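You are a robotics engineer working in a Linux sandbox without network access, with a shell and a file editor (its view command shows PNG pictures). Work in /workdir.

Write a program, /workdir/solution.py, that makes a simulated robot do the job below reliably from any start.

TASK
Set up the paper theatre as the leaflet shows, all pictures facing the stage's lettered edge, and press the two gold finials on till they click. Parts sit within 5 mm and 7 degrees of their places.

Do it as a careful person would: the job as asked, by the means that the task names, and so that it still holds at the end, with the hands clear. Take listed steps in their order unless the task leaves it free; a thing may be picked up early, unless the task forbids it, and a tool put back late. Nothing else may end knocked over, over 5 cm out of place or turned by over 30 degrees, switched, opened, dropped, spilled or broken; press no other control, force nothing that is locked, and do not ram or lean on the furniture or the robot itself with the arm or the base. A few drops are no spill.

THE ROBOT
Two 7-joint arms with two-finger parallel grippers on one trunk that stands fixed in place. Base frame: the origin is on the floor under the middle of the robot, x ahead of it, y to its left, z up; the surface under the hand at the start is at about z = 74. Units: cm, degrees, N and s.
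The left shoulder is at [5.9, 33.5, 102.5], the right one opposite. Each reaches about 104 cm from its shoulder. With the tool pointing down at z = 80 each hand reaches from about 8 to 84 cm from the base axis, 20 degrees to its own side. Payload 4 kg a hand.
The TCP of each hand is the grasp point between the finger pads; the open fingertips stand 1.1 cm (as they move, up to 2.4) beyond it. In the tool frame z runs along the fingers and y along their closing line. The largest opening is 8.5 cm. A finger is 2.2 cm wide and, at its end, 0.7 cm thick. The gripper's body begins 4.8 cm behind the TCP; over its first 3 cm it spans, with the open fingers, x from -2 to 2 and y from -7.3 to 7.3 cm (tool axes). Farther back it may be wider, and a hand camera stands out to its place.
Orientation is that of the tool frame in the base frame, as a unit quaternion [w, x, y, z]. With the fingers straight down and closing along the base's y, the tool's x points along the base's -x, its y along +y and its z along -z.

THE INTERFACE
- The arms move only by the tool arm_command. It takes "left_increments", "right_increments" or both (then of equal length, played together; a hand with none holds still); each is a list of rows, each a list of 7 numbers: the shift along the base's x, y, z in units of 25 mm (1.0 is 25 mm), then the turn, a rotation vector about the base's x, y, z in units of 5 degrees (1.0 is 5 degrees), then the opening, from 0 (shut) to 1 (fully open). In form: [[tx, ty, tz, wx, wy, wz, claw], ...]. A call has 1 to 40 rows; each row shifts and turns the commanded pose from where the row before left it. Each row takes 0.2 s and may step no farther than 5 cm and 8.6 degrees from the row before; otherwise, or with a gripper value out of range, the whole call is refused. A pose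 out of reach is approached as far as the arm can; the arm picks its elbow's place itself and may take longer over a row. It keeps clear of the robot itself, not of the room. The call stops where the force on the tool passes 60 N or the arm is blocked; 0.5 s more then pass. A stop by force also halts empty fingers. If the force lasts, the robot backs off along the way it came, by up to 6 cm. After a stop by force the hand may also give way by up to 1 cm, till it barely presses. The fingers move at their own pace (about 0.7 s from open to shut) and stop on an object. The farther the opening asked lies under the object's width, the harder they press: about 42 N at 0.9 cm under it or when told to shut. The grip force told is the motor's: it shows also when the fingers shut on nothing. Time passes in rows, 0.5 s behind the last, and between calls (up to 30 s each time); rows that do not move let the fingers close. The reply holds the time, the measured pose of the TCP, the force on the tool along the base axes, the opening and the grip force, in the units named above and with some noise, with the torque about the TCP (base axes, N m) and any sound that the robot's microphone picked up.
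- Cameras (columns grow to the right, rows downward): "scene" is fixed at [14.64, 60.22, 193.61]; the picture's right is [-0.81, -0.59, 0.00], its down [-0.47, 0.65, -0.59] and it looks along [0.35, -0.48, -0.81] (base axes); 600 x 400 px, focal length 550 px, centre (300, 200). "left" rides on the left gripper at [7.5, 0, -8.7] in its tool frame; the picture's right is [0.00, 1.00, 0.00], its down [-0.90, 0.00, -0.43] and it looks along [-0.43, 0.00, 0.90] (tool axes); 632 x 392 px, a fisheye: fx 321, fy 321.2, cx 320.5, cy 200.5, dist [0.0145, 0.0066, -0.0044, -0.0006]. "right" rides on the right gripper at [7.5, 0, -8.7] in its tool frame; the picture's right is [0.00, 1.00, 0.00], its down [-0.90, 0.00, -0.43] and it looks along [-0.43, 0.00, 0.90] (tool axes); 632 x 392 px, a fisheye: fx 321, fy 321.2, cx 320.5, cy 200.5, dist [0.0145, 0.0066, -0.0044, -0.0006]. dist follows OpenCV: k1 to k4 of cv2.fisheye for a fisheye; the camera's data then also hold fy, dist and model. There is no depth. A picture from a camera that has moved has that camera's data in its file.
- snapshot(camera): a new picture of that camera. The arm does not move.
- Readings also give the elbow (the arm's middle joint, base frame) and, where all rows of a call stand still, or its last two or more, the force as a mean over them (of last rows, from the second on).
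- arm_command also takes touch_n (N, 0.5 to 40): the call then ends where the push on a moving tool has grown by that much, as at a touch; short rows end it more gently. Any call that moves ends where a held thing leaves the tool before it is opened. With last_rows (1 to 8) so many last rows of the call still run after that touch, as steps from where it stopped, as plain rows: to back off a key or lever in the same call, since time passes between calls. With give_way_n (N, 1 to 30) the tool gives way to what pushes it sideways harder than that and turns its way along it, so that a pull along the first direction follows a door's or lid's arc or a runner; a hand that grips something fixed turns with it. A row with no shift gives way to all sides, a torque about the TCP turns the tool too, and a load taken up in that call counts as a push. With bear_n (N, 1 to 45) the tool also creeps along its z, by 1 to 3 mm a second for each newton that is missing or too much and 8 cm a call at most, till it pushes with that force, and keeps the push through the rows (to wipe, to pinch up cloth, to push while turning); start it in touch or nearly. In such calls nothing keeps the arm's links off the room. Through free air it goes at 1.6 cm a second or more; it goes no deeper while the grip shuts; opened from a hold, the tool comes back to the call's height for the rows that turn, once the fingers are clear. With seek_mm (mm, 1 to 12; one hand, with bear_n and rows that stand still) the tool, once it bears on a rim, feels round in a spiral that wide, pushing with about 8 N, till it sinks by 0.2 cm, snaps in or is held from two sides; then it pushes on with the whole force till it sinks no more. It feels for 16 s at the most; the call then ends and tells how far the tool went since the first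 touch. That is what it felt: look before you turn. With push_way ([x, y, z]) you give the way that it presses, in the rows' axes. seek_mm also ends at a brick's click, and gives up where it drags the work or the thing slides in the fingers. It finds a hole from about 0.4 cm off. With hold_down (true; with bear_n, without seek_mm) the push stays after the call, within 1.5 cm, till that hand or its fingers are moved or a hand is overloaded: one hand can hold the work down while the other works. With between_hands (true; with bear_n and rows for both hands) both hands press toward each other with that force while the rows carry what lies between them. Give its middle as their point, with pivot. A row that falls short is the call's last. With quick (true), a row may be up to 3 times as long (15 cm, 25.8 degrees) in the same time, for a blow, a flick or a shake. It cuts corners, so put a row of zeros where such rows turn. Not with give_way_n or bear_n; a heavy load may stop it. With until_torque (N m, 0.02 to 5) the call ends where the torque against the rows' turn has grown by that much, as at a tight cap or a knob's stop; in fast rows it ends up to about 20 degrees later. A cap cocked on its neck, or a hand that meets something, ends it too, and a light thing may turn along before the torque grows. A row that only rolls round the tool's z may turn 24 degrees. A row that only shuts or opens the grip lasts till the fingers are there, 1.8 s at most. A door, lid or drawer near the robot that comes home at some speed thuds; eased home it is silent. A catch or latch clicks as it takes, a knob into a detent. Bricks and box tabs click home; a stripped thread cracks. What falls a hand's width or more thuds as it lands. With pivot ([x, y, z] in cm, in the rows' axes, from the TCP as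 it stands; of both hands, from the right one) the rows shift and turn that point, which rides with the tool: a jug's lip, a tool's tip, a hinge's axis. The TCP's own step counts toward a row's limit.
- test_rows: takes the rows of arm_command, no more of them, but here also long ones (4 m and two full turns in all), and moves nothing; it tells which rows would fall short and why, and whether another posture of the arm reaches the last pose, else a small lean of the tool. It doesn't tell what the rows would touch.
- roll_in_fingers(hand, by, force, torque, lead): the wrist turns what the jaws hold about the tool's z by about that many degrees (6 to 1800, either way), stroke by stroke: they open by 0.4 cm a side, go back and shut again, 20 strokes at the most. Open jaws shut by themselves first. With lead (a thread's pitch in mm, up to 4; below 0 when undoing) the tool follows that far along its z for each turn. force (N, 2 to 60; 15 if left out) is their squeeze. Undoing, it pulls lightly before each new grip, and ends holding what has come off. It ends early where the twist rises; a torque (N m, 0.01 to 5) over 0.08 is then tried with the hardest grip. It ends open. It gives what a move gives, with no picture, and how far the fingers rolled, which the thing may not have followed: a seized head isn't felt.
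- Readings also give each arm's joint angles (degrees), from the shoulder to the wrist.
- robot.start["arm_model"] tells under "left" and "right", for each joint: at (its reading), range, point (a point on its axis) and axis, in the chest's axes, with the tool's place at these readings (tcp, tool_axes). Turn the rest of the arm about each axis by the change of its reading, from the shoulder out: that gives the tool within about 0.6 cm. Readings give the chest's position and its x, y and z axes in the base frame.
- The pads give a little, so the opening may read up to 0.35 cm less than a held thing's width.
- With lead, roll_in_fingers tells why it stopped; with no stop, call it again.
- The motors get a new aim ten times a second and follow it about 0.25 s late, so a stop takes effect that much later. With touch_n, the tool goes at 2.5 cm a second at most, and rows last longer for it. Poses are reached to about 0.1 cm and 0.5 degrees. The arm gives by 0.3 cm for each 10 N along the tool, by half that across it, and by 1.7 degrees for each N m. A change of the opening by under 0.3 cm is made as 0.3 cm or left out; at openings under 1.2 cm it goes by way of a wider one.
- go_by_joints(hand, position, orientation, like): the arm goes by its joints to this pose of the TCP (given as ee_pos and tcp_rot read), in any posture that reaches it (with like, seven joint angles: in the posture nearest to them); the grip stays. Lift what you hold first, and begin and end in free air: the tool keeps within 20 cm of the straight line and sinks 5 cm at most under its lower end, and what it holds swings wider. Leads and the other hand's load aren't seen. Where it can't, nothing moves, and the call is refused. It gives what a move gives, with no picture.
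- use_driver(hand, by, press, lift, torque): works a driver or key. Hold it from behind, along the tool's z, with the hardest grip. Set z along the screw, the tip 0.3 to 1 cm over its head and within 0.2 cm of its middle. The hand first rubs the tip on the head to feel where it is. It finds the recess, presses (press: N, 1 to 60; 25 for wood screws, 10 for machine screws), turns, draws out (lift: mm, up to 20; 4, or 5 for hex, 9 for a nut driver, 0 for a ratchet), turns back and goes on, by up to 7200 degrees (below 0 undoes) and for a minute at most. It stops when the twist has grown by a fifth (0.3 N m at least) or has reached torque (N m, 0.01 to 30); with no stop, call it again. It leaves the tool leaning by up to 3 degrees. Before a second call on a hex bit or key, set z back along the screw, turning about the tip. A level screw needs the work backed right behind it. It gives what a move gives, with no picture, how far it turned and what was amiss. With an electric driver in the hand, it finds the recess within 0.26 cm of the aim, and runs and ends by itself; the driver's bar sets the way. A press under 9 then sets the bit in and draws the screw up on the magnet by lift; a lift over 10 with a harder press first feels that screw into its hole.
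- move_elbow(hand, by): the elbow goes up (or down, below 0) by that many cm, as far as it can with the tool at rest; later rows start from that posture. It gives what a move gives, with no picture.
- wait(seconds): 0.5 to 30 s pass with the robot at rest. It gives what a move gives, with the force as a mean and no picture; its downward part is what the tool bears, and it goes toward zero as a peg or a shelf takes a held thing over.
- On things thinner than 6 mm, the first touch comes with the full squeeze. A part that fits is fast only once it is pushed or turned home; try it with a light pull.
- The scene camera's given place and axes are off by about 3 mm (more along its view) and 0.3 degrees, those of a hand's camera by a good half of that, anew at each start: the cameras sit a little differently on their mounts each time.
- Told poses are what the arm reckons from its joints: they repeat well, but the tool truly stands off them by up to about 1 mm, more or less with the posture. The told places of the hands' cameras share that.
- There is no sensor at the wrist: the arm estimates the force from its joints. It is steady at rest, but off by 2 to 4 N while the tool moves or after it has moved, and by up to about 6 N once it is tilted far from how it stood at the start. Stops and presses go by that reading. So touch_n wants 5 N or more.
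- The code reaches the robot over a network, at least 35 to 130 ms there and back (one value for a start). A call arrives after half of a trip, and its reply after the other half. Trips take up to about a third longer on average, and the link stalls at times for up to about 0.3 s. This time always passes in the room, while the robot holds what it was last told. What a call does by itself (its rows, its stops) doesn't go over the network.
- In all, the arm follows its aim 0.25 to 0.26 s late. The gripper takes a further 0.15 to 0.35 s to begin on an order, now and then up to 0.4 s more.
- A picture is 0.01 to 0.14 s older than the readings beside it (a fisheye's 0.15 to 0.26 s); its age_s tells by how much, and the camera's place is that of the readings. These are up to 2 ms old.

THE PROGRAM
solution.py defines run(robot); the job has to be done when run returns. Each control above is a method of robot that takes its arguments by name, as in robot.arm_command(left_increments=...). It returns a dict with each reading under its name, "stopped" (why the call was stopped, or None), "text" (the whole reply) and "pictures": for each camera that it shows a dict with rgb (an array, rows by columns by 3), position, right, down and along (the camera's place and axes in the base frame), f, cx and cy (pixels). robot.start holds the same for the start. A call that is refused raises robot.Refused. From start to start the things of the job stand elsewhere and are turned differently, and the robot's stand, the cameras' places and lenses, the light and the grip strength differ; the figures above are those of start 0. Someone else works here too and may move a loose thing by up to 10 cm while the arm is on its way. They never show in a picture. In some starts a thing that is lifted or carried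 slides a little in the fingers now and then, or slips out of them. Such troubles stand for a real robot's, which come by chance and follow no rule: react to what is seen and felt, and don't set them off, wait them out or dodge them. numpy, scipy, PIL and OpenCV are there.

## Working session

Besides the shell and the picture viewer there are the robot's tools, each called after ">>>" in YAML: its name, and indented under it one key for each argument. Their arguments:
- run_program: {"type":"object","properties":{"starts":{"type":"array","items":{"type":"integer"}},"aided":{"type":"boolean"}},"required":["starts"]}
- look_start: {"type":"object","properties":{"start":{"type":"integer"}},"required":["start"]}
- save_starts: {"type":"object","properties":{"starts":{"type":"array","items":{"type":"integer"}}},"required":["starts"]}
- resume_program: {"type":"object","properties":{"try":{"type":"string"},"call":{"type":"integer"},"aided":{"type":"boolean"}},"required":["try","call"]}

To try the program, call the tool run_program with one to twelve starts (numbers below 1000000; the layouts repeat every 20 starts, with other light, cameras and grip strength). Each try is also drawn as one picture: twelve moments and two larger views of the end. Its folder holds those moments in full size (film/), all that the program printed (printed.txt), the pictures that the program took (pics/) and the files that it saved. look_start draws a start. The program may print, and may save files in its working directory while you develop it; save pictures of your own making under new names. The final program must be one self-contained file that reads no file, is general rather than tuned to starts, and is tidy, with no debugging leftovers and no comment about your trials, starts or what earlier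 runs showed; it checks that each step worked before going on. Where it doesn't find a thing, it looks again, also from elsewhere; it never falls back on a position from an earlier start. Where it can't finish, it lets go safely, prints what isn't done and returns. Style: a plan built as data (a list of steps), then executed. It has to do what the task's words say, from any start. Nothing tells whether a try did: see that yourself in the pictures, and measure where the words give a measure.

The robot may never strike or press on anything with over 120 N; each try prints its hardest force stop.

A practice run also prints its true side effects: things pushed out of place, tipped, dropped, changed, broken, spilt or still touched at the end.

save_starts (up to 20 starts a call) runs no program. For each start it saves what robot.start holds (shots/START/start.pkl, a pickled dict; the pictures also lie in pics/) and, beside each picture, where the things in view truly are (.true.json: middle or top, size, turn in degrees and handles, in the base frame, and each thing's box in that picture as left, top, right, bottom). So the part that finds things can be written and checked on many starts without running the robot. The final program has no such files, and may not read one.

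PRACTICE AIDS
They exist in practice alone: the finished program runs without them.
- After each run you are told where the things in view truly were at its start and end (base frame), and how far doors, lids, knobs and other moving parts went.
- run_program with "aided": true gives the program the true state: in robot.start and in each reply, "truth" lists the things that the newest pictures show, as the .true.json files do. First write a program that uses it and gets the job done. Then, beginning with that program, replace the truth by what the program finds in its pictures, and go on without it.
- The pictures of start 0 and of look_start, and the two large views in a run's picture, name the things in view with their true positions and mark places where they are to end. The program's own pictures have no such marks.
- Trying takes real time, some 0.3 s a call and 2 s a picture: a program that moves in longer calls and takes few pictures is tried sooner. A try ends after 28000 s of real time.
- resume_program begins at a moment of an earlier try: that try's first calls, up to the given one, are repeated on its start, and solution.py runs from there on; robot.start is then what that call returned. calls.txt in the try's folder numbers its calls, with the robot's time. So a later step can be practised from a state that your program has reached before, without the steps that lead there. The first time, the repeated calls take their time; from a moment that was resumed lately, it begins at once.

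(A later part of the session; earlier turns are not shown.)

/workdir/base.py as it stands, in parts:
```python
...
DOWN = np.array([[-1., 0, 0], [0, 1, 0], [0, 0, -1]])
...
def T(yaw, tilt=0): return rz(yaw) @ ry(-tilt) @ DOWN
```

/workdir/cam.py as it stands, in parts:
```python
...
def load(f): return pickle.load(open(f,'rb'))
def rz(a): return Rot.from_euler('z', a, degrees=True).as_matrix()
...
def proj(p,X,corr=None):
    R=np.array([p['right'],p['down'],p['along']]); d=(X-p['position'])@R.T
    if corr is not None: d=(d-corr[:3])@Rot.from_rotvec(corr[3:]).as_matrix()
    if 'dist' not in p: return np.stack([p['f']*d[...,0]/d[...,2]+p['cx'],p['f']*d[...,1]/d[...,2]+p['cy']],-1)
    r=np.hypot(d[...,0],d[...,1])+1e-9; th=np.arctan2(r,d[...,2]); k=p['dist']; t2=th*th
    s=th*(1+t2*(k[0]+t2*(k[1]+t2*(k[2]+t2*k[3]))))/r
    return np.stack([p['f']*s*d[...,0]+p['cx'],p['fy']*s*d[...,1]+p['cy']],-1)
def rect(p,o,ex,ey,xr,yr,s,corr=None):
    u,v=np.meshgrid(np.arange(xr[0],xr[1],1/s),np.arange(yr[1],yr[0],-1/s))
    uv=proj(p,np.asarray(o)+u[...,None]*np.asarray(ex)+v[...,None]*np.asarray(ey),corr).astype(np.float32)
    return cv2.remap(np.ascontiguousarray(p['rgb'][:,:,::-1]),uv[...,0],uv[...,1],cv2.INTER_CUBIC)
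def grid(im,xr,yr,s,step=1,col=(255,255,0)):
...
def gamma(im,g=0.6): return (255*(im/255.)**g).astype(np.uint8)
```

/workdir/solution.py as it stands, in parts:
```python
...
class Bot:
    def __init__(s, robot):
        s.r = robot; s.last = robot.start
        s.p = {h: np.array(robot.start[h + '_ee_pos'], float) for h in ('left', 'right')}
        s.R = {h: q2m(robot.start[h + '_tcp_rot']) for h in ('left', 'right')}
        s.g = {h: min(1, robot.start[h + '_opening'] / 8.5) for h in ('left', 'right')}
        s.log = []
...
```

View /workdir/tmp/a.png

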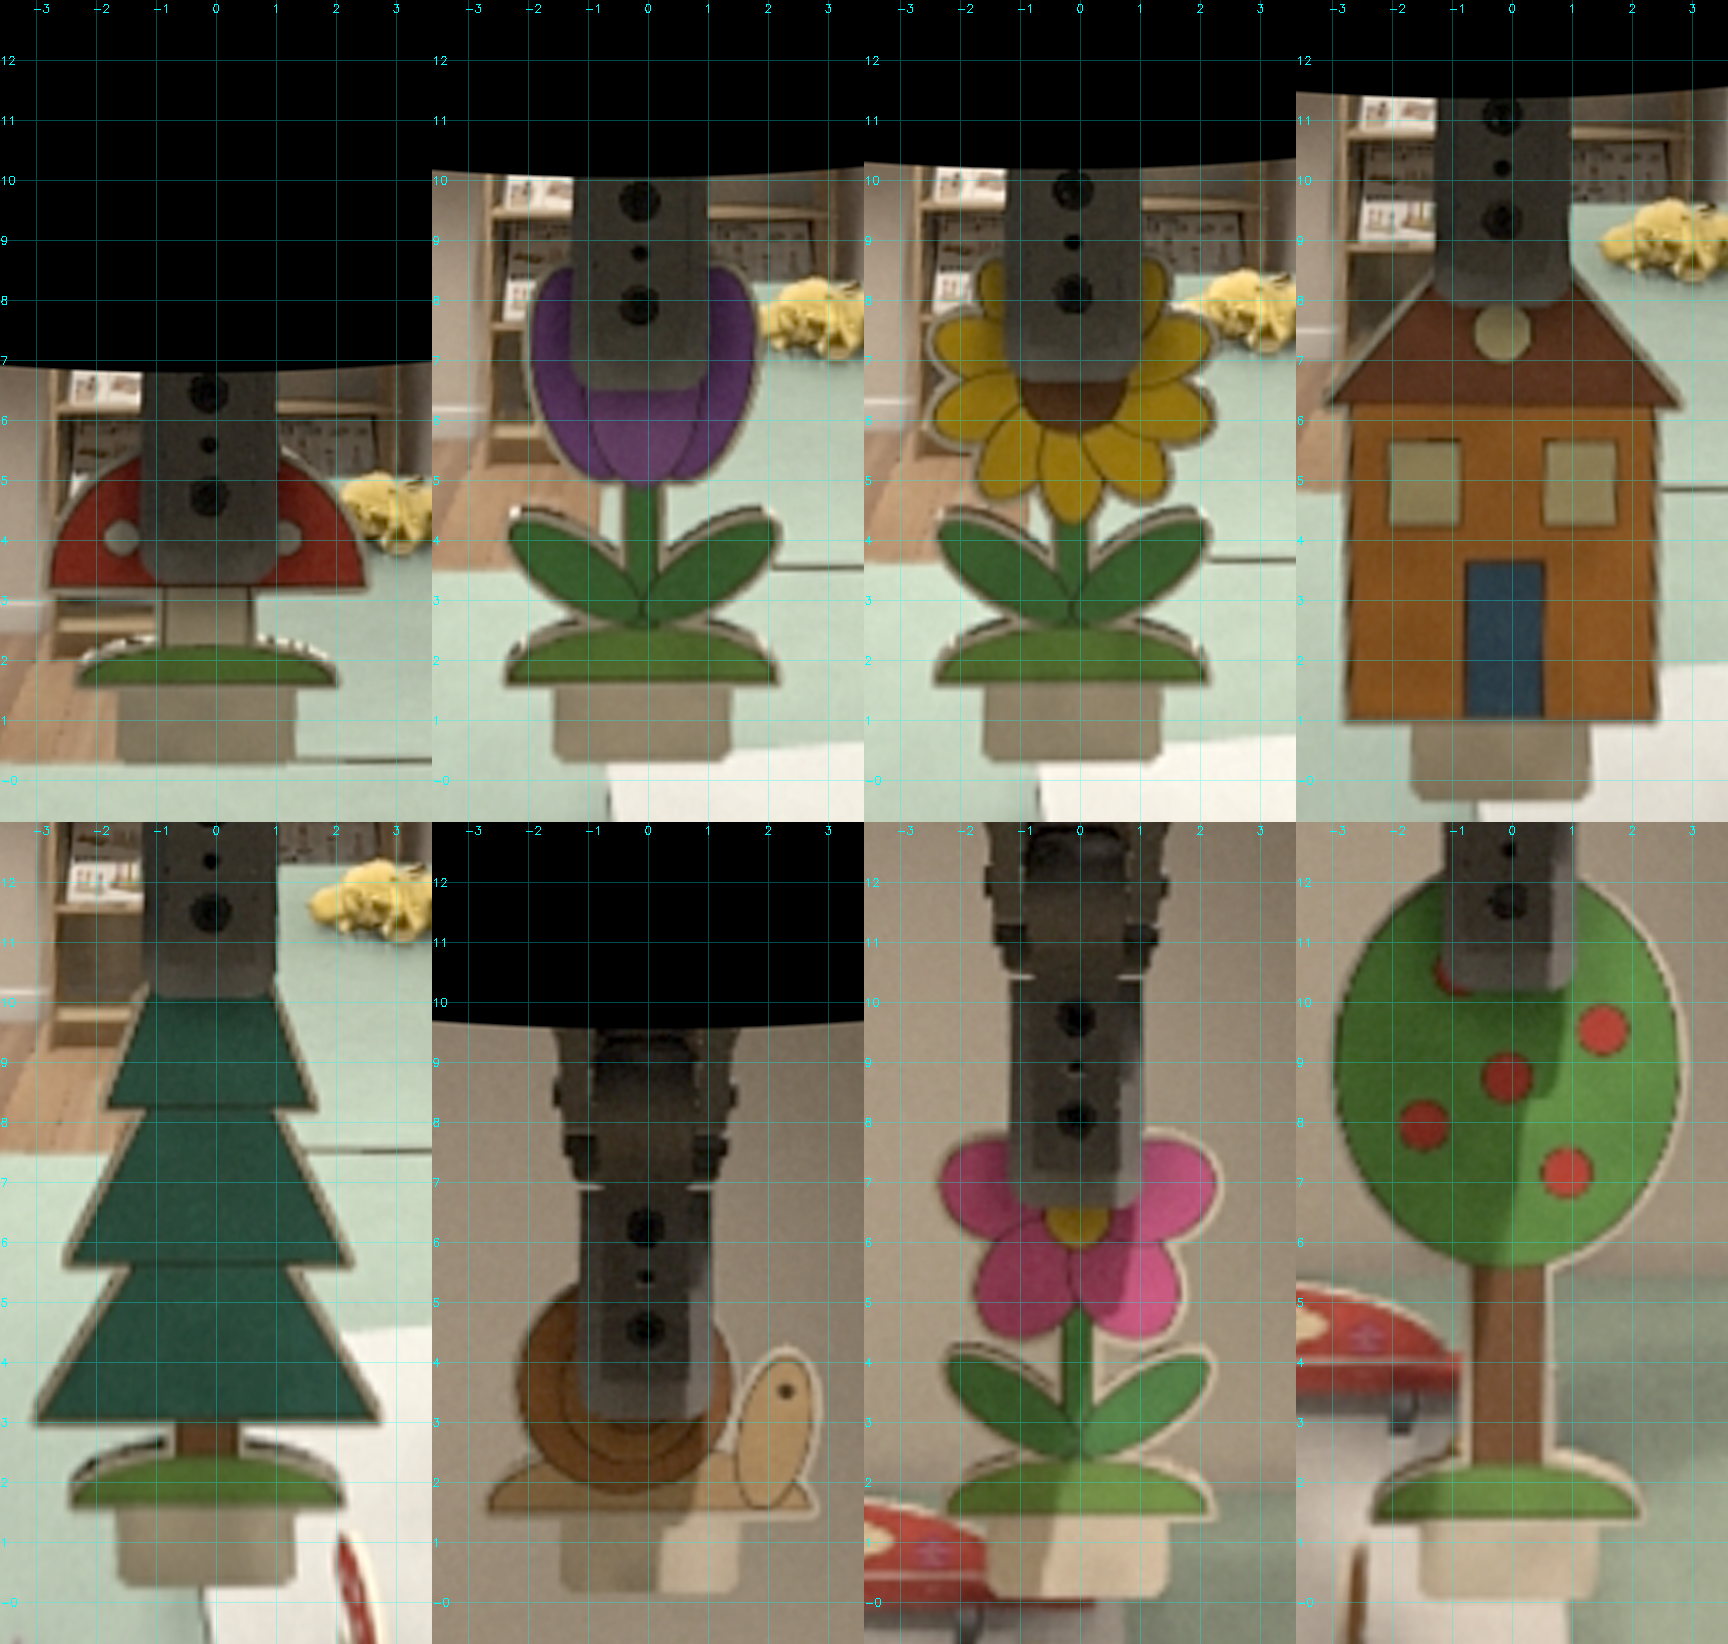

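View /workdir/tmp/b.png

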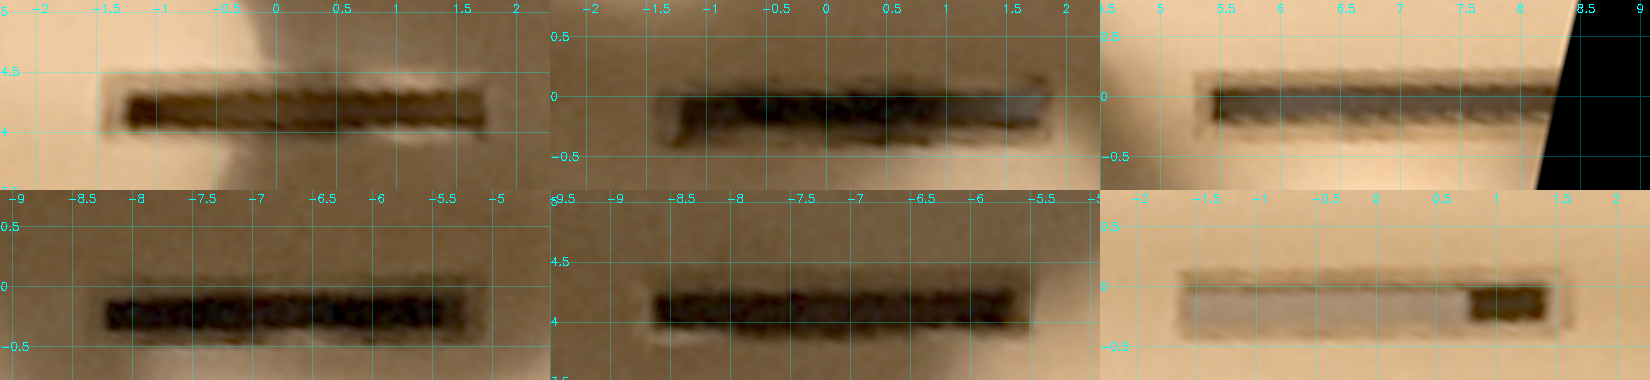

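```bash
cd /workdir
cat > kin.py <<'E'
import numpy as np, pickle
from scipy.spatial.transform import Rotation as Rot
def q2m(q): return Rot.from_quat([q[1], q[2], q[3], q[0]]).as_matrix()
def rodr(a,t):
    K=np.array([[0,-a[2],a[1]],[a[2],0,-a[0]],[-a[1],a[0],0]]); return np.eye(3)+np.sin(t)*K+(1-np.cos(t))*K@K
class Kin:
    def __init__(s,start,h):
        m=start['arm_model'][h]; c=np.array(start['chest position'])
        s.at=np.radians(m['at']); s.pt=np.array(m['point'])+c; s.ax=np.array(m['axis']); s.ax/=np.linalg.norm(s.ax,axis=1)[:,None]
        s.tcp=np.array(m['tcp'])+c; s.R=np.array(m['tool_axes']).T; s.rng=np.radians(m['range'])
    def fk(s,q):
        R=np.eye(3); t=np.zeros(3); P=[];A=[]
        for i in range(7):
            P.append(R@s.pt[i]+t); A.append(R@s.ax[i]); Ri=rodr(s.ax[i],q[i]-s.at[i])
            t=t+R@(s.pt[i]-Ri@s.pt[i]); R=R@Ri
        p=R@s.tcp+t; P=np.array(P);A=np.array(A)
        return p,R@s.R,np.vstack([np.cross(A,p-P).T/100,A.T]),P
E
python3 - <<'E'
from kin import *
st=pickle.load(open('shots/2/start.pkl','rb')); log=pickle.load(open('runs/004_start2/log.pkl','rb'))
for h in ('left','right'):
    k=Kin(st,h); q=np.radians(st[h+'_joint angles']); n=0
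    for hh,p,R,r in log:
        if hh!=h: continue
        qt=np.radians(r[h+'_joint angles']); p1,R1,_,P=k.fk(qt); p0,R0,_,_=k.fk(q)
        fe=np.linalg.norm(p1-r[h+'_ee_pos'])
        w=Rot.from_matrix(R1@R0.T).as_rotvec(); N=40; qq=q.copy()
        for i in range(1,N+1):
            pd=p0+(p1-p0)*i/N; Rd=Rot.from_rotvec(w*i/N).as_matrix()@R0
            for it in range(2):
                pc,Rc,J,_=k.fk(qq); e=np.r_[(pd-pc)/100,Rot.from_matrix(Rd@Rc.T).as_rotvec()]
                qq+=J.T@np.linalg.solve(J@J.T+1e-5*np.eye(6),e)
        if np.abs(qt-q).max()>0.3 and n<24: n+=1; print(h[0],np.round(p1),'fk %.2f'%fe,np.round(np.degrees(qt)).astype(int),'pinv err',np.round(np.degrees(qq-qt)).astype(int))
        q=qt
E
```

```text
l [60. -1. 90.] fk 0.03 [ 24  55 -22  49  18  79 139] pinv err [ 0  0  1  0 -1  0  0]
l [60. -1. 90.] fk 0.06 [31 53 -4 49  4 78 56] pinv err [ 0  0  1  0 -1  0  0]
l [60. -1. 90.] fk 0.07 [ 38  53  15  50 -12  78 -26] pinv err [ 0  0 -1  0  1  0  0]
l [60. -1. 90.] fk 0.06 [  44   55   34   51  -27   80 -109] pinv err [ 0  0 -1  0  1  0  0]
l [60. -1. 82.] fk 0.09 [ 37  57  13  56 -12  68 -26] pinv err [ 0  0  1  0 -1  0  1]
l [54.  2. 82.] fk 0.04 [29 49 -8 75  7 56 52] pinv err [ 0  0 -1  0  1  0 -1]
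l [ 55.  10. 100.] fk 0.01 [ 20  34 -10  68   6  78  61] pinv err [0 0 1 0 0 0 0]
l [ 48.  12. 103.] fk 0.04 [ 31  23   7  81  -3  77 -24] pinv err [1 0 1 0 0 0 0]
l [ 48.  12. 103.] fk 0.03 [ 18  24 -13  80   5  77  59] pinv err [0 0 1 0 0 0 0]
l [53. 22. 80.] fk 0.05 [ 9 41 -7 98  6 42 64] pinv err [-1  0 -1  0  1  0 -1]
l [ 53.  22. 103.] fk 0.05 [  7  25 -10  78   4  78  66] pinv err [1 0 1 0 0 0 0]
l [ 48.   9. 103.] fk 0.07 [ 33  25   5  78  -2  77 -28] pinv err [0 0 1 0 0 0 0]
l [ 53.  22. 103.] fk 0.05 [ 8 25 -9 78  4 78 66] pinv err [-1  0 -1  0  1  0  0]
l [53. 22. 82.] fk 0.02 [ 8 39 -8 97  7 44 63] pinv err [ 0  0  1  0 -1  0  1]
l [52. 22. 97.] fk 0.03 [  7  27 -10  86   5  67  65] pinv err [0 0 1 0 0 0 0]
l [60. 19. 97.] fk 0.03 [  9  38 -10  68   6  75  64] pinv err [0 0 0 0 0 0 0]
l [60. 19. 83.] fk 0.09 [ 9 46 -9 79  8 56 63] pinv err [0 0 0 0 0 0 0]
l [ 60.  19. 103.] fk 0.03 [10 36 -9 60  5 85 65] pinv err [-1  0 -1  0  1  0 -1]
l [ 48.   9. 103.] fk 0.05 [ 34  25   6  78  -3  78 -27] pinv err [0 0 1 0 0 0 0]
l [ 60.  19. 103.] fk 0.06 [  9  36 -10  60   6  85  65] pinv err [0 0 1 0 0 0 0]
l [60. 19. 85.] fk 0.04 [10 44 -8 78  7 58 64] pinv err [-1  0 -1  0  1  0 -1]
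l [60. 19. 97.] fk 0.04 [10 38 -9 68  6 75 64] pinv err [0 0 0 0 0 0 0]
l [59. 29. 83.] fk 0.05 [-1 42 -9 86  7 52 73] pinv err [0 0 0 0 0 0 0]
l [ 59.  29. 103.] fk 0.10 [-1 31 -9 67  5 82 76] pinv err [-1  0 -1  0  1  0 -1]
r [ 45. -30. 105.] fk 0.09 [-42  24 -66  91  22  80 153] pinv err [0 0 0 0 0 0 0]
r [ 48.  -2. 101.] fk 0.03 [-32  46 -62 106 -33  35 102] pinv err [0 0 0 0 0 0 0]
r [ 48.  -3. 101.] fk 0.03 [-39  62 -68 110 -42  32 122] pinv err [-1  2 -3  0  6 -2 -5]
r [ 48. -15. 103.] fk 0.03 [-36  28 -49  98 -22  58  93] pinv err [0 0 0 0 0 0 0]
r [ 50. -20. 103.] fk 0.03 [ -5  25 -33  82  14  77  62] pinv err [0 0 0 0 0 0 0]
r [ 53. -27.  80.] fk 0.09 [ -8  43 -24  98  24  44  61] pinv err [0 0 0 0 0 0 0]
r [ 50. -24. 100.] fk 0.06 [ -9  25 -32  87  14  72  65] pinv err [0 0 0 0 0 0 0]
r [ 48.  -9. 103.] fk 0.04 [ 21  26 -13  77   6  78 -34] pinv err [ 0  0 -1  0  0  0  0]
r [ 50. -24. 100.] fk 0.02 [-10  25 -32  87  14  72  65] pinv err [ 1  0  1  0 -1  0  1]
r [ 53. -27.  82.] fk 0.01 [ -8  41 -25  97  23  47  62] pinv err [0 0 0 0 0 0 0]
r [ 53. -27.  97.] fk 0.03 [-12  30 -30  86  16  69  68] pinv err [0 0 0 0 0 0 0]
r [ 62. -27.  97.] fk 0.05 [ -7  41 -28  66  18  78  71] pinv err [0 0 0 0 0 0 0]
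r [ 62. -27.  84.] fk 0.03 [ -7  48 -25  78  22  59  67] pinv err [0 0 0 0 0 0 0]
r [ 59. -24. 100.] fk 0.03 [ -5  36 -28  69  16  79  68] pinv err [0 0 0 0 0 0 0]
r [ 48.  -9. 103.] fk 0.03 [ 23  25 -10  77   4  78 -33] pinv err [ 0  0 -1  0  0  0  0]
r [ 59. -24. 100.] fk 0.04 [ -6  36 -29  69  17  79  67] pinv err [ 1  0  2  0 -1  0  1]
r [ 62. -27.  86.] fk 0.07 [ -7  47 -26  76  21  62  68] pinv err [0 0 0 0 0 0 0]
r [ 62. -27.  97.] fk 0.06 [ -7  40 -27  66  18  77  71] pinv err [0 0 0 0 0 0 0]
r [ 70. -27.  97.] fk 0.10 [ -2  54 -25  39  20  90  76] pinv err [0 0 0 0 0 0 0]
r [ 48.  -9. 103.] fk 0.03 [ 23  25 -11  77   5  78 -33] pinv err [ 0  0 -1  0  0  0  0]
r [ 67. -24. 100.] fk 0.01 [ -1  48 -26  45  19  90  72] pinv err [ 0  0 -1  0  0  0  0]
r [ 65. -36.  98.] fk 0.07 [-15  44 -27  58  18  82  81] pinv err [0 0 0 0 0 0 0]
r [ 48.  -7. 109.] fk 0.09 [ 23  26 -14  65   6  89 -36] pinv err [1 0 1 0 0 0 0]
r [ 55. -25. 107.] fk 0.01 [ -7  29 -30  68  14  87  69] pinv err [ 0  0 -1  0  0  0  0]
```

```bash
cd /workdir
cat > truth.py <<'E'
import json, numpy as np
def truth(i):
    th={}
    for c in ['scene','left','right']:
        for t in json.load(open(f'/workdir/shots/{i%20}/pics/000_{c}.true.json'))['things']:
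            n=t['name'].replace(' cut-out','').replace('theatre ','').replace('gold ','')
            if t['centre'] not in [u['centre'] for u in th.get(n,[])]: th.setdefault(n,[]).append(t)
    return th
E
python3 - <<'E'
from cam import *
from truth import truth
import collections
np.set_printoptions(precision=2,suppress=True,linewidth=200)
# kit layout relative to boards
rel=collections.defaultdict(list)
for i in range(20):
    T=truth(i)
    for b,names in (('slotted scenery board',['sky backdrop','cottage','fir tree','sunflower','tulip','toadstool']),('arch parts board',['apple tree','pink flower','snail','post','arch'])):
        if b not in T: continue
        o=np.array(T[b][0]['centre'][:2])
        if b[0]=='s': d=np.array(T['fir tree'][0]['centre'][:2])-np.array(T['cottage'][0]['centre'][:2]); yaw=np.degrees(np.arctan2(-d[1],-d[0]))
        else: d=np.array(T['pink flower'][0]['centre'][:2])-np.array(T['snail'][0]['centre'][:2]); yaw=np.degrees(np.arctan2(d[1],d[0]))-90
        rel['dyaw'+b].append([yaw-T[b][0]['yaw'],0])
        for n in names:
            for k,t in enumerate(sorted(T[n],key=lambda t:t['centre'][0])):
                rel[n+str(k)].append(rz(-T[b][0]['yaw'])[:2,:2]@(np.array(t['centre'][:2])-o))
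for k,v in rel.items(): print(k,len(v),np.mean(v,0),np.std(v,0))
for i in range(20):
    T=truth(i); d=load(f'shots/{i}/start.pkl'); out=[]
    for c in ('left','right'):
        p=d['pictures'][c]
        def col(X):
            uv=proj(p,np.array(X)); ok=(uv[:,0]>20)&(uv[:,0]<610)&(uv[:,1]>5)&(uv[:,1]<240)
            if ok.sum()<5: return np.full(3,np.nan)
            v=np.log(p['rgb'][uv[ok,1].astype(int),uv[ok,0].astype(int)]+4.)
            return np.array([np.exp(np.median(v[:,1])),np.median(v[:,0]-v[:,1]),np.median(v[:,2]-v[:,1])])
        g=np.array([[x,y,0] for x in np.linspace(-12,12,9) for y in np.linspace(-9,9,9)])
        s=T['stage'][0]; b=T['cottage'][0] if c=='left' else T['snail'][0]
        out.append(np.r_[col(g@rz(s['yaw']).T+s['centre']+[0,0,1.5]),col(g*.6+np.array(b['centre'])*[1,1,0]+([-7,5,75.6] if c=='left' else [2,-5,75.6])),col(g*[.3,2,1]+[38,p['position'][1],74])])
    if i<20: print(i,out[0],out[1])
E
```

```text
dyawslotted scenery board 7 [-0.05  0.  ] [0.31 0.  ]
sky backdrop0 7 [ 0.03 11.  ] [0.05 0.03]
cottage0 7 [6.53 3.02] [0.04 0.05]
fir tree0 7 [-4.48  3.03] [0.04 0.04]
sunflower0 7 [-3.01 -3.99] [0.06 0.05]
tulip0 7 [ 7.49 -4.01] [0.05 0.07]
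toadstool0 7 [  3.99 -10.97] [0.07 0.05]
dyawarch parts board 13 [-0.07  0.  ] [0.34 0.  ]
apple tree0 13 [-8.48  8.85] [0.06 0.07]
pink flower0 13 [-8.49  0.52] [0.04 0.07]
snail0 13 [-8.5  -7.98] [0.05 0.07]
post0 13 [0.52 3.51] [0.04 0.03]
post1 13 [ 0.54 10.5 ] [0.06 0.04]
arch0 13 [ 8.32 -0.01] [0.02 0.04]
0 [167.5    0.22  -0.43 130.     0.03  -0.11 140.    -0.09  -0.19] [213.     0.17  -0.38 197.     0.04  -0.11 152.    -0.09  -0.19]
1 [206.5    0.18  -0.34 207.     0.03  -0.05 174.5   -0.09  -0.13] [258.     0.    -0.27 209.99   0.07  -0.09 205.    -0.04  -0.16]
2 [168.     0.28  -0.42 205.     0.1   -0.12 145.    -0.02  -0.2 ] [143.     0.23  -0.41 132.     0.04  -0.08 140.5   -0.09  -0.16]
3 [204.5    0.22  -0.41 153.     0.05  -0.1  174.    -0.07  -0.17] [198.     0.17  -0.36 178.5    0.03  -0.09 148.    -0.1   -0.16]
4 [170.     0.22  -0.38 179.     0.05  -0.08 136.    -0.07  -0.15] [190.     0.18  -0.34 182.     0.04  -0.05 152.5   -0.08  -0.12]
5 [208.     0.17  -0.35 212.5    0.02  -0.08 150.    -0.09  -0.15] [226.     0.13  -0.37 219.5    0.04  -0.08 180.    -0.09  -0.15]
6 [   nan    nan    nan    nan    nan    nan 118.     0.26  -0.29] [202.     0.21  -0.37 157.     0.06  -0.1  144.    -0.07  -0.18]
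7 [224.     0.1   -0.3  214.     0.02  -0.06 187.    -0.1   -0.14] [241.     0.03  -0.27 214.     0.    -0.06 173.    -0.11  -0.14]
8 [180.     0.21  -0.39 180.     0.02  -0.07 159.    -0.11  -0.15] [194.5    0.18  -0.38 177.     0.04  -0.09 158.    -0.09  -0.16]
9 [199.     0.17  -0.31 179.    -0.    -0.01 156.    -0.13  -0.08] [216.     0.17  -0.29 183.     0.01   0.   175.38  -0.13  -0.07]
10 [215.     0.08  -0.3  188.     0.06  -0.09 179.    -0.05  -0.17] [241.     0.06  -0.31 178.     0.09  -0.15 170.    -0.04  -0.22]
11 [202.     0.16  -0.33 203.     0.01  -0.03 152.    -0.1   -0.1 ] [259.     0.    -0.23 244.     0.05  -0.05 217.    -0.05  -0.12]
12 [199.     0.11  -0.28 192.     0.01  -0.03 149.5   -0.11  -0.1 ] [224.     0.13  -0.29 182.5    0.04  -0.04 148.    -0.1   -0.11]
13 [217.     0.16  -0.32 221.     0.02  -0.04 167.    -0.1   -0.12] [203.49   0.15  -0.32 202.     0.01  -0.05 165.    -0.11  -0.12]
14 [221.     0.15  -0.35 199.     0.02  -0.05 194.    -0.1   -0.12] [240.     0.08  -0.25 192.     0.06  -0.04 188.    -0.07  -0.11]
15 [215.5    0.15  -0.31 219.     0.05  -0.04 185.    -0.07  -0.12] [258.     0.    -0.15 241.     0.01  -0.01 217.5   -0.1   -0.09]
16 [158.     0.23  -0.4  171.     0.03  -0.07 130.    -0.1   -0.15] [203.5    0.19  -0.36 161.     0.03  -0.07 161.95  -0.1   -0.14]
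17 [250.     0.04  -0.24 215.    -0.05   0.   188.    -0.17  -0.06] [246.5    0.04  -0.27 215.     0.02  -0.03 187.    -0.11  -0.1 ]
18 [217.     0.17  -0.34 204.     0.04  -0.06 167.    -0.08  -0.14] [228.     0.11  -0.29 204.     0.07  -0.08 159.    -0.05  -0.16]
19 [240.     0.07  -0.36 250.     0.    -0.06 193.    -0.1   -0.15] [204.     0.16  -0.34 166.     0.04  -0.07 155.92  -0.09  -0.14]
```

```bash
cd /workdir
mkdir -p src; cat > src/a_geometry.py <<'E'
"""Sets up the paper theatre: cut-outs into their slots, then posts, arch and finials.

Lengths are in cm and angles in degrees, in the robot's base frame unless a name says otherwise.
A pose is a 4 x 4 matrix. Every part has its own frame with z up and its picture facing -y.
"""
from collections import namedtuple
from itertools import product

import cv2
import numpy as np
from scipy.optimize import least_squares
from scipy.spatial.transform import Rotation

HANDS = ("left", "right")
OTHER = {"left": "right", "right": "left"}
UP = np.array([0.0, 0.0, 1.0])


class Trouble(Exception):
    """A step can't go on the way it was begun."""


# ---------------------------------------------------------------- geometry

def turn(axis, degrees):
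    """The rotation about the x (0), y (1) or z (2) axis, as a pose."""
    c, s = np.cos(np.radians(degrees)), np.sin(np.radians(degrees))
    i, j = (axis + 1) % 3, (axis + 2) % 3
    pose = np.eye(4)
    pose[i, i], pose[i, j], pose[j, i], pose[j, j] = c, -s, s, c
    return pose


def shift(x=0.0, y=0.0, z=0.0):
    pose = np.eye(4)
    pose[:3, 3] = x, y, z
    return pose


def placed(x, y, z, yaw=0.0):
    return shift(x, y, z) @ turn(2, yaw)


def nudge(six):
    """The pose made of a shift and a rotation vector in degrees."""
    pose = shift(*six[:3])
    pose[:3, :3] = cv2.Rodrigues(np.radians(np.asarray(six[3:], float)))[0]
    return pose


def inverse(pose):
    back = np.eye(4)
    back[:3, :3] = pose[:3, :3].T
    back[:3, 3] = -pose[:3, :3].T @ pose[:3, 3]
    return back


def apply(pose, points):
    return np.asarray(points, float) @ pose[:3, :3].T + pose[:3, 3]


def rotvec(matrix):
    return np.degrees(cv2.Rodrigues(np.ascontiguousarray(matrix[:3, :3]))[0].ravel())


def yaw_of(pose):
    return np.degrees(np.arctan2(pose[1, 0], pose[0, 0]))


def wrap(degrees):
    return (degrees + 180.0) % 360.0 - 180.0


def norm(vectors):
    return np.linalg.norm(vectors, axis=-1)


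def unit(vectors):
    return vectors / (norm(vectors)[..., None] + 1e-12)


def gap(one, other):
    """How far two poses lie apart: (cm, degrees)."""
    return norm(one[:3, 3] - other[:3, 3]), norm(rotvec(inverse(one) @ other))


class Boxes:
    """A set of oriented boxes."""

    def __init__(self, poses=(), halves=()):
        self.poses = np.array(poses, float).reshape(-1, 4, 4)
        self.halves = np.array(halves, float).reshape(-1, 3)

    @classmethod
    def spanning(cls, *spans):
        """Upright boxes from (x0, x1, y0, y1, z0, z1)."""
        spans = np.array(spans, float).reshape(-1, 3, 2)
        return cls([shift(*middle) for middle in spans.mean(2)], np.abs(np.diff(spans)) / 2)

    def __add__(self, other):
        return Boxes(np.concatenate([self.poses, other.poses]), np.concatenate([self.halves, other.halves]))

    def moved(self, pose):
        return Boxes(pose @ self.poses, self.halves)

    def _local(self, points):
        return (points[None] - self.poses[:, None, :3, 3]) @ self.poses[:, :3, :3]

    def distance(self, points):
        """The least distance of any point from any box, below 0 inside."""
        if not len(points) or not len(self.poses):
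            return np.inf
        beyond = np.abs(self._local(points)) - self.halves[:, None]
        deepest = beyond.max(2).min()
        return deepest if deepest < 0 else np.sqrt((np.maximum(beyond, 0) ** 2).sum(2).min())

    def hide(self, eye, points, margin=0.15):
        """Which points have a box between them and the eye."""
        if not len(self.poses):
            return np.zeros(len(points), bool)
        origin = self._local(eye[None])
        way = self._local(points) - origin
        way[np.abs(way) < 1e-9] = 1e-9
        half = self.halves[:, None] + margin
        low, high = (-half - origin) / way, (half - origin) / way
        enter, leave = np.minimum(low, high).max(2), np.maximum(low, high).min(2)
        return ((enter < leave) & (enter > 0) & (enter < 1)).any(0)

    def outline(self, spacing=2.0):
        """Points along the boxes' edges."""
        points = []
        for pose, half in zip(self.poses, self.halves):
            for axis, a, b in product(range(3), (-1, 1), (-1, 1)):
                along = np.linspace(-1, 1, int(2 * half[axis] / spacing) + 2)
                edge = np.roll(np.stack([along, a + 0 * along, b + 0 * along], 1), axis, 1)
                points.append(apply(pose, edge * half))
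        return np.concatenate(points)
E
cat > src/c_vision.py <<'E'


# ---------------------------------------------------------------- pictures and edge fitting

def tones(rgb):
    """Brightness, red against green and yellow against blue, on a log scale: a shadow changes only the first."""
    red, green, blue = np.moveaxis(np.log(np.asarray(rgb, np.float32) + 14), -1, 0)
    return np.stack([(red + green + blue) / 3, 2.2 * (red - green), 1.8 * ((red + green) / 2 - blue)], -1)


def sample(image, pixels):
    pixels = np.asarray(pixels, np.float32)
    flat = pixels.reshape(-1, 2)
    padded = np.zeros((-(-len(flat) // 1024) * 1024, 2), np.float32)
    padded[:len(flat)] = flat
    values = cv2.remap(image, padded.reshape(-1, 1024, 2), None, cv2.INTER_LINEAR, borderMode=cv2.BORDER_REPLICATE)
    return values.reshape(len(padded), -1)[:len(flat)].reshape(*pixels.shape[:-1], -1)


class View:
    """One picture, with its camera's place and what is known to stand in the way."""

    def __init__(self, picture, mount, screens):
        self.lens, self.mount, self.screens = picture, mount, screens
        self.told = shift(*picture["position"])
        axes = np.array([picture["right"], picture["down"], picture["along"]]).T
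        self.told[:3, :3] = Rotation.from_matrix(axes).as_matrix()
        self.rgb = cv2.GaussianBlur(picture["rgb"].astype(np.float32), (0, 0), 0.7)
        self.tones = tones(self.rgb).astype(np.float32)

    @property
    def pose(self):
        return self.told @ nudge(self.mount)

    @property
    def eye(self):
        return self.pose[:3, 3]

    def _bend(self, angle):
        k, square = self.lens["dist"], angle * angle
        return angle * (1 + square * (k[0] + square * (k[1] + square * (k[2] + square * k[3]))))

    def project(self, points, pose=None):
        local = apply(inverse(self.pose if pose is None else pose), points)
        radius = norm(local[..., :2]) + 1e-9
        angle = np.minimum(np.arctan2(radius, local[..., 2]), 1.5)
        spread = self._bend(angle) if "dist" in self.lens else np.tan(angle)
        focal = self.lens["f"], self.lens.get("fy", self.lens["f"])
        return local[..., :2] * (spread / radius)[..., None] * focal + (self.lens["cx"], self.lens["cy"])

    def rays(self, pixels):
        focal = self.lens["f"], self.lens.get("fy", self.lens["f"])
        flat = (np.asarray(pixels, float) - (self.lens["cx"], self.lens["cy"])) / focal
        spread = norm(flat)
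        angle = np.arctan(spread)
        if "dist" in self.lens:
            for _ in range(6):
                angle = angle + spread - self._bend(angle)
        local = np.concatenate([unit(flat) * np.sin(angle)[..., None], np.cos(angle)[..., None]], -1)
        return local @ self.pose[:3, :3].T

    def on_level(self, pixels, height):
        rays = self.rays(pixels)
        return self.eye + rays * ((height - self.eye[2]) / np.minimum(rays[..., 2], -1e-3))[..., None]

    def frames(self, pixels, margin=5):
        size = np.array(self.rgb.shape[1::-1])
        inside = ((pixels > margin) & (pixels < size - 1 - margin)).all(-1)
        return inside & (norm(pixels - (self.lens["cx"], self.lens["cy"])) < 345)

    def sees(self, points, screens=None):
        hidden = (self.screens if screens is None else self.screens + screens).hide(self.eye, points)
        return self.frames(self.project(points)) & ~hidden


class Edges(namedtuple("Edges", "points along outward step trust")):
    """Samples of a thing's edges in its own frame.

    step is the change of tones from inside to outside (zeros where only a change of any kind is expected);
    trust tells how far the change of brightness counts.
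    """

    @classmethod
    def of(cls, points, along, outward, step=(0, 0, 0), trust=1.0):
        points = np.asarray(points, float).reshape(-1, 3)
        fill = np.ones((len(points), 1))
        return cls(points, fill * along, fill * outward, fill * step, fill[:, 0] * trust)

    @classmethod
    def line(cls, start, end, outward, step, trust=1.0, spacing=0.5):
        start, end = np.array(start, float), np.array(end, float)
        count = max(1, int(round(norm(end - start) / spacing)))
        share = (np.arange(count)[:, None] + 0.5) / count
        return cls.of(start + share * (end - start), unit(end - start), outward, step, trust)

    @classmethod
    def ring(cls, middle, radius, step, trust=1.0, count=16):
        angle = np.arange(count) * 2 * np.pi / count
        outward = np.stack([np.cos(angle), np.sin(angle), 0 * angle], 1)
        return cls.of(middle + radius * outward, np.cross(UP, outward), outward, step, trust)

    @classmethod
    def joined(cls, sets):
        return cls(*(np.concatenate(column) for column in zip(*sets)))

    def only(self, chosen):
        return Edges(*(column[chosen] for column in self))

    def moved(self, pose):
        rotation = pose[:3, :3].T
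        return Edges(apply(pose, self.points), self.along @ rotation, self.outward @ rotation, self.step, self.trust)


def in_picture(view, edges):
    """Where edges (in the base frame) lie in the picture, with the outward normal there."""
    pixels = view.project(edges.points)
    along = unit(view.project(edges.points + 0.02 * edges.along) - pixels)
    normals = along[:, ::-1] * (1, -1)
    outward = view.project(edges.points + 0.02 * edges.outward) - pixels
    return pixels, normals * np.where((normals * outward).sum(1) < 0, -1, 1)[:, None]


def agreement(change, step, trust):
    """From -1 to 1: how well seen changes of tones agree with the expected steps."""
    weight = np.stack([trust, np.ones_like(trust), np.ones_like(trust)], -1)
    change, step = change * weight, unit(step * weight)
    size = norm(change)
    return np.where(norm(step) > 0.5, (change * step).sum(-1), 0.8 * size) / np.sqrt(size ** 2 + 0.1 ** 2)


Marks = namedtuple("Marks", "view points pixels normals weights expected")


def mark_edges(view, edges, pose, span, screens=None):
    """Searches the picture across each edge sample, span cm to either side."""
    world = edges.moved(pose)
    seen = view.sees(world.points, screens)
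    edges, world = edges.only(seen), world.only(seen)
    if not seen.any():
        return Marks(view, np.zeros((0, 3)), np.zeros((0, 2)), np.zeros((0, 2)), np.zeros(0), 0)
    pixels, normals = in_picture(view, world)
    reach = np.clip(span * view.lens["f"] / norm(world.points - view.eye), 1.6, 24)
    offsets = np.arange(-np.ceil(reach.max()) - 2, np.ceil(reach.max()) + 2.1, 0.5)
    lines = pixels[:, None] + offsets[None, :, None] * normals[:, None]
    sideways = (normals[:, ::-1] * (1, -1))[:, None]
    rgb = sum(sample(view.rgb, lines + side * sideways) for side in (-1.2, 0, 1.2)) / 3
    tone = tones(rgb)
    change, offsets = tone[:, 4:] - tone[:, :-4], offsets[2:-2]
    fits = agreement(change, edges.step[:, None], edges.trust[:, None])
    merit = fits * np.abs(fits) * norm(change) ** 0.5 * np.exp(-0.5 * (offsets / reach[:, None]) ** 2)
    best = np.clip(np.where(np.abs(offsets) <= reach[:, None], merit, -9).argmax(1), 2, len(offsets) - 3)
    rows = np.arange(len(best))
    slope = rgb[:, 3:-1] - rgb[:, 1:-3]
    slope = (slope * unit(rgb[rows, best + 4] - rgb[rows, best])[:, None]).sum(-1)
    for _ in range(2):
        climb = np.stack([slope[rows, best + i] for i in (-1, 0, 1)]).argmax(0) - 1
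        best = np.clip(best + climb, 1, len(offsets) - 2)
    before, peak, after = (slope[rows, best + i] for i in (-1, 0, 1))
    bend = np.minimum(before - 2 * peak + after, -1e-6)
    found = offsets[best] + 0.5 * np.clip(0.5 * (before - after) / bend, -0.6, 0.6)
    weights = fits[rows, best]
    good = (weights > 0.35) & (peak >= before) & (peak >= after) & (np.abs(found) <= reach + 0.5)
    return Marks(view, edges.points[good], (pixels + found[:, None] * normals)[good], normals[good],
                 weights[good], len(rows))


def misses(marks, pose, camera=None):
    """How many pixels each marked edge lies off the thing at this pose."""
    return ((marks.view.project(apply(pose, marks.points), camera) - marks.pixels) * marks.normals).sum(1)


def softened(residuals, scale):
    """Residuals shrunk so that least squares on them all but ignores the outliers."""
    return residuals * scale / np.sqrt(scale ** 2 + residuals ** 2)


Fit = namedtuple("Fit", "pose share count spread")


def fit_pose(edges_of, pose, views, leeway, spans=(0.5, 0.25, 0.1), screens=None):
    """Refines a pose till the thing's edges lie on those in the pictures.

    edges_of gives the edges seen from an eye in the thing's frame. leeway is how far the pose may be off
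    in each of its six freedoms (0: not at all). The fit tells the share and count of the edge samples
    that were met, and how uncertain each freedom stays.
    """
    leeway = np.array(leeway, float)
    free = leeway > 0
    values, spread, first = np.zeros(free.sum()), leeway.copy(), pose

    def pose_at(values):
        six = np.zeros(6)
        six[free] = values * leeway[free]
        return first @ nudge(six)

    for span in spans:
        marks = [mark_edges(view, edges_of(apply(inverse(pose), view.eye)), pose, span, screens) for view in views]
        if sum(len(mark.points) for mark in marks) < 4:
            return Fit(pose, 0.0, 0, leeway)
        scales = [max(0.7, 0.4 * span * mark.view.lens["f"] / norm(mark.view.eye - pose[:3, 3])) for mark in marks]

        def residuals(values):
            trial = pose_at(values)
            return np.concatenate([softened(misses(mark, trial), scale) * mark.weights
                                   for mark, scale in zip(marks, scales)] + [values])

        result = least_squares(residuals, values, method="lm", max_nfev=25 * (1 + len(values)), xtol=1e-4, ftol=1e-5)
        values, pose = result.x, pose_at(result.x)
        spread[free] = np.sqrt(np.diag(np.linalg.inv(result.jac.T @ result.jac + np.eye(len(values))))) * leeway[free]
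    count = sum(int((np.abs(misses(mark, pose)) < 1.1).sum()) for mark in marks)
    return Fit(pose, count / max(1, sum(mark.expected for mark in marks)), count, spread)


def match_poses(edges_of, poses, views, blur=0.0, screens=None, most=120):
    """A score for each of many like poses: how well the edges agree with the pictures, blurred by so many cm."""
    poses = np.asarray(poses)
    middle = poses[len(poses) // 2]
    total, count = np.zeros(len(poses)), np.zeros(len(poses))
    for view in views:
        edges = edges_of(apply(inverse(middle), view.eye))
        edges = edges.only(view.sees(apply(middle, edges.points), screens))
        if not len(edges.points):
            continue
        edges = edges.only(slice(None, None, -(-len(edges.points) // most)))
        width = max(1.2, blur * view.lens["f"] / norm(middle[:3, 3] - view.eye))
        image = cv2.GaussianBlur(view.tones, (0, 0), 0.6 * width) if width > 1.2 else view.tones
        points = edges.points @ poses[:, :3, :3].transpose(0, 2, 1) + poses[:, None, :3, 3]
        pixels = view.project(points)
        normals = width * in_picture(view, edges.moved(middle))[1]
        change = sample(image, pixels + normals) - sample(image, pixels - normals)
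        total += (agreement(change, edges.step, edges.trust) * view.frames(pixels)).sum(1)
        count += len(edges.points)
    return total / np.maximum(count, 1)
E
cat > tmp/t1.py <<'E'
import pickle, time
exec(open('src/a_geometry.py').read()); exec(open('src/c_vision.py').read())
np.set_printoptions(precision=3,suppress=True,linewidth=200)
DARK=(1,0,0); WOOD_TABLE=(0,-.7,-.6)
SL=[(0,8.1,8.0),(-7.2,4.3,1.55),(0,4.3,1.55),(7.2,4.3,1.55),(-6.8,-.05,1.55),(0,-.05,1.55),(6.8,-.05,1.55),(-4.2,-4.6,1.55),(4.2,-4.6,1.55)]
def groups(eye):
    G=[]
    for (a,b,o) in [((-14.5,10.25),(14.5,10.25),(0,1,0)),((-14.5,-10.25),(14.5,-10.25),(0,-1,0)),((14.5,-10.25),(14.5,10.25),(1,0,0)),((-14.5,-10.25),(-14.5,10.25),(-1,0,0))]:
        facing=(eye-(*a,0))@o>0
        G.append(Edges.line((*a,0),(*b,0),o,(-1,0,0) if facing else WOOD_TABLE,1 if facing else .15))
    for x,y,h in SL:
        G.append(Edges.joined([Edges.line((x-h+.2,y+s*.19,-.08),(x+h-.2,y+s*.19,-.08),(0,s,0),DARK,spacing=.3) for s in (-1,1)]+[Edges.line((x+s*h,y-.1,-.08),(x+s*h,y+.1,-.08),(s,0,0),DARK,spacing=.07) for s in (-1,1)]))
    for s in (-1,1): G.append(Edges.ring((s*12.35,-7.7,-.08),.72,DARK))
    return G
def fingers(op):
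    w=op/2; return Boxes.spanning((-1.2,1.2,w,w+1.5,-2.8,1.3),(-1.2,1.2,-w,-w-1.5,-2.8,1.3),(-2,2,-8,8,-12,-2.5))
def tool(r,h):
    q=r[h+'_tcp_rot']; P=shift(*r[h+'_ee_pos']); P[:3,:3]=Rotation.from_quat([*q[1:],q[0]]).as_matrix(); return P
mount=np.zeros(6); V=[]
for n in ['roll0','roll90','roll180','roll270','low0','low1']:
    p=pickle.load(open(f'runs/004_start2/{n}.pkl','rb')); V.append(View(p,mount,fingers(8.5).moved(tool(p['reading'],'left'))))
P=placed(62.3,-3.3,77,13)
E_=lambda eye: Edges.joined(groups(eye))
t=time.time()
for v in V:
    f=fit_pose(E_,P,[v],(1,1,1,0,0,3)); print(f.pose[:3,3],round(yaw_of(f.pose),2),round(f.share,2),f.count,f.spread)
print(time.time()-t)
x=np.zeros(10+3*len(V)+2*15+2)
def unpack(x): return placed(62.3+x[0],-3.3+x[1],77+x[2],13+x[3]),x[4:10],x[10:10+3*len(V)].reshape(-1,3),x[10+3*len(V):-2].reshape(-1,2),x[-2:]
for span in (.4,.2,.1):
    P,m,off,go,gr=unpack(x); mount[:]=m
    M=[(i,j,mark_edges(v,g,shift(*-off[i])@P@shift(*go[j]),span)) for i,v in enumerate(V) for j,g in enumerate(groups(apply(inverse(P),v.eye)))]
    def res(x):
        P,m,off,go,gr=unpack(x); cams=[shift(*off[i])@v.told@nudge(m) for i,v in enumerate(V)]
        return np.concatenate([softened(misses(k,P@shift(*go[j]),cams[i]),1)*k.weights for i,j,k in M if len(k.points)]+[x[4:7]/.2,x[7:10]/.25,off.ravel()/.02,go[:4].ravel()/.01,go[4:].ravel()/.3,gr])
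    x=least_squares(res,x).x
P,m,off,go,gr=unpack(x); print(P[:3,3],yaw_of(P)); print('mount',m); print(off); 
print('sides',go[:4]); 
for s,g in zip(SL+[(-12.35,-7.7),(12.35,-7.7)],go[4:]): print(np.array(s[:2])+g)
mount[:]=m
for v in V:
    f=fit_pose(E_,P,[v],(1,1,0,0,0,3)); print(f.pose[:3,3],round(yaw_of(f.pose),2),round(f.share,2),f.count)
E
python3 tmp/t1.py
```

```text
[62.34  -3.29  76.817] 13.51 0.84 337 [0.017 0.008 0.021 0.    0.    0.072]
[62.414 -3.363 76.84 ] 13.49 0.85 388 [0.011 0.009 0.015 0.    0.    0.06 ]
[62.476 -3.303 76.848] 13.42 0.82 321 [0.02  0.007 0.02  0.    0.    0.07 ]
[62.442 -3.249 76.838] 13.29 0.84 375 [0.011 0.009 0.018 0.    0.    0.061]
[62.494 -3.341 76.839] 13.46 0.9 252 [0.013 0.006 0.011 0.    0.    0.068]
[62.406 -3.352 76.799] 13.44 0.87 253 [0.009 0.008 0.012 0.    0.    0.058]
0.14363503456115723
[62.436 -3.32  76.815] 13.39925827821574
mount [-0.001  0.079  0.036  0.057 -0.04   0.034]
[[ 0.009  0.001  0.004]
 [-0.002 -0.002 -0.007]
 [-0.    -0.017 -0.003]
 [-0.004  0.008 -0.002]
 [-0.006  0.013 -0.   ]
 [ 0.003 -0.004  0.01 ]]
sides [[-0.    -0.003]
 [-0.     0.003]
 [ 0.002  0.   ]
 [-0.002  0.   ]]
[-0.019  8.141]
[-7.191  4.348]
[-0.034  4.343]
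[7.158 4.343]
[-6.807 -0.029]
[-0.021 -0.039]
[ 6.765 -0.034]
[-4.224 -4.64 ]
[ 4.17  -4.632]
[-12.482  -7.813]
[12.47  -7.844]
[62.398 -3.308 76.815] 13.48 0.84 334
[62.43  -3.294 76.815] 13.42 0.83 379
[62.405 -3.288 76.815] 13.4 0.82 319
[62.427 -3.32  76.815] 13.26 0.84 372
[62.416 -3.327 76.815] 13.46 0.91 250
[62.418 -3.293 76.815] 13.42 0.88 248
```

```bash
cd /workdir
python3 - <<'E'
from cam import *
R='runs/004_start2/'; R3='runs/003_start0/'
def G(p,o,ex,ey,xr,yr,s,st=1,g=.7): return grid(gamma(rect(p,o,ex,ey,xr,yr,s),g),xr,yr,s,st)
Z=[0,0,1]
p=load(R+'show_sky.pkl'); o=np.array(p['reading']['left_ee_pos'])+[-.12,-.15,-16.5+.33]
a=G(p,o,[1,0,0],Z,(-12,12),(-1,17),36)
p=load(R+'show_post.pkl'); o=np.array(p['reading']['right_ee_pos'])+[0,0,-16.6]
b=G(p,o,[-1,0,0],Z,(-2,2),(-1,17),36)
p=load(R+'arch_top.pkl'); e=rz(179)
c=G(p,[61,-43.7,78],e[:,0],e[:,1],(-15,15),(-3,3),28)
p=load(R+'show_pink.pkl')
d=G(p,np.array([61,-43.7,76.8]),e[:,0],Z,(-15,15),(-2,6),28)
p=load(R+'own_snail.pkl')
d2=G(p,np.array([61,-43.7,76.8]),e[:,0],Z,(-15,15),(-2,2),28)
p=load(R3+'lb.pkl'); e=rz(-86); L=[]
for c_ in [(51.2,21.4),(57.6,28.9)]: L.append(G(p,np.array([*c_,74.4])-.15*e[:,1],e[:,0],Z,(-3,3),(0,10),45))
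p=load(R3+'rb.pkl'); e=rz(-109)
for c_ in [(57.8,-24.2),(65.8,-27)]: L.append(G(p,np.array([*c_,74.4])-.15*e[:,1],e[:,0],Z,(-3,3),(0,10),45))
L.append(G(p,np.array([73.7,-29.7,74.4])-.15*e[:,1],e[:,0],Z,(-3,3),(3,13),45))
p=load(R3+'rb2.pkl'); L.append(G(p,np.array([72.2,-38.8,74.4]),[0,-1,0],Z,(-2,2),(10,20),45))
def hs(L):
    H=max(i.shape[0] for i in L); return np.hstack([cv2.copyMakeBorder(i,0,H-i.shape[0],0,0,0) for i in L])
def vs(L):
    W=max(i.shape[1] for i in L); return np.vstack([cv2.copyMakeBorder(i,0,0,0,W-i.shape[1],0) for i in L])
cv2.imwrite('tmp/a.png',vs([hs([a,b,vs([c,d,d2])]),hs(L)]))
E
```

```text
(no output)
```

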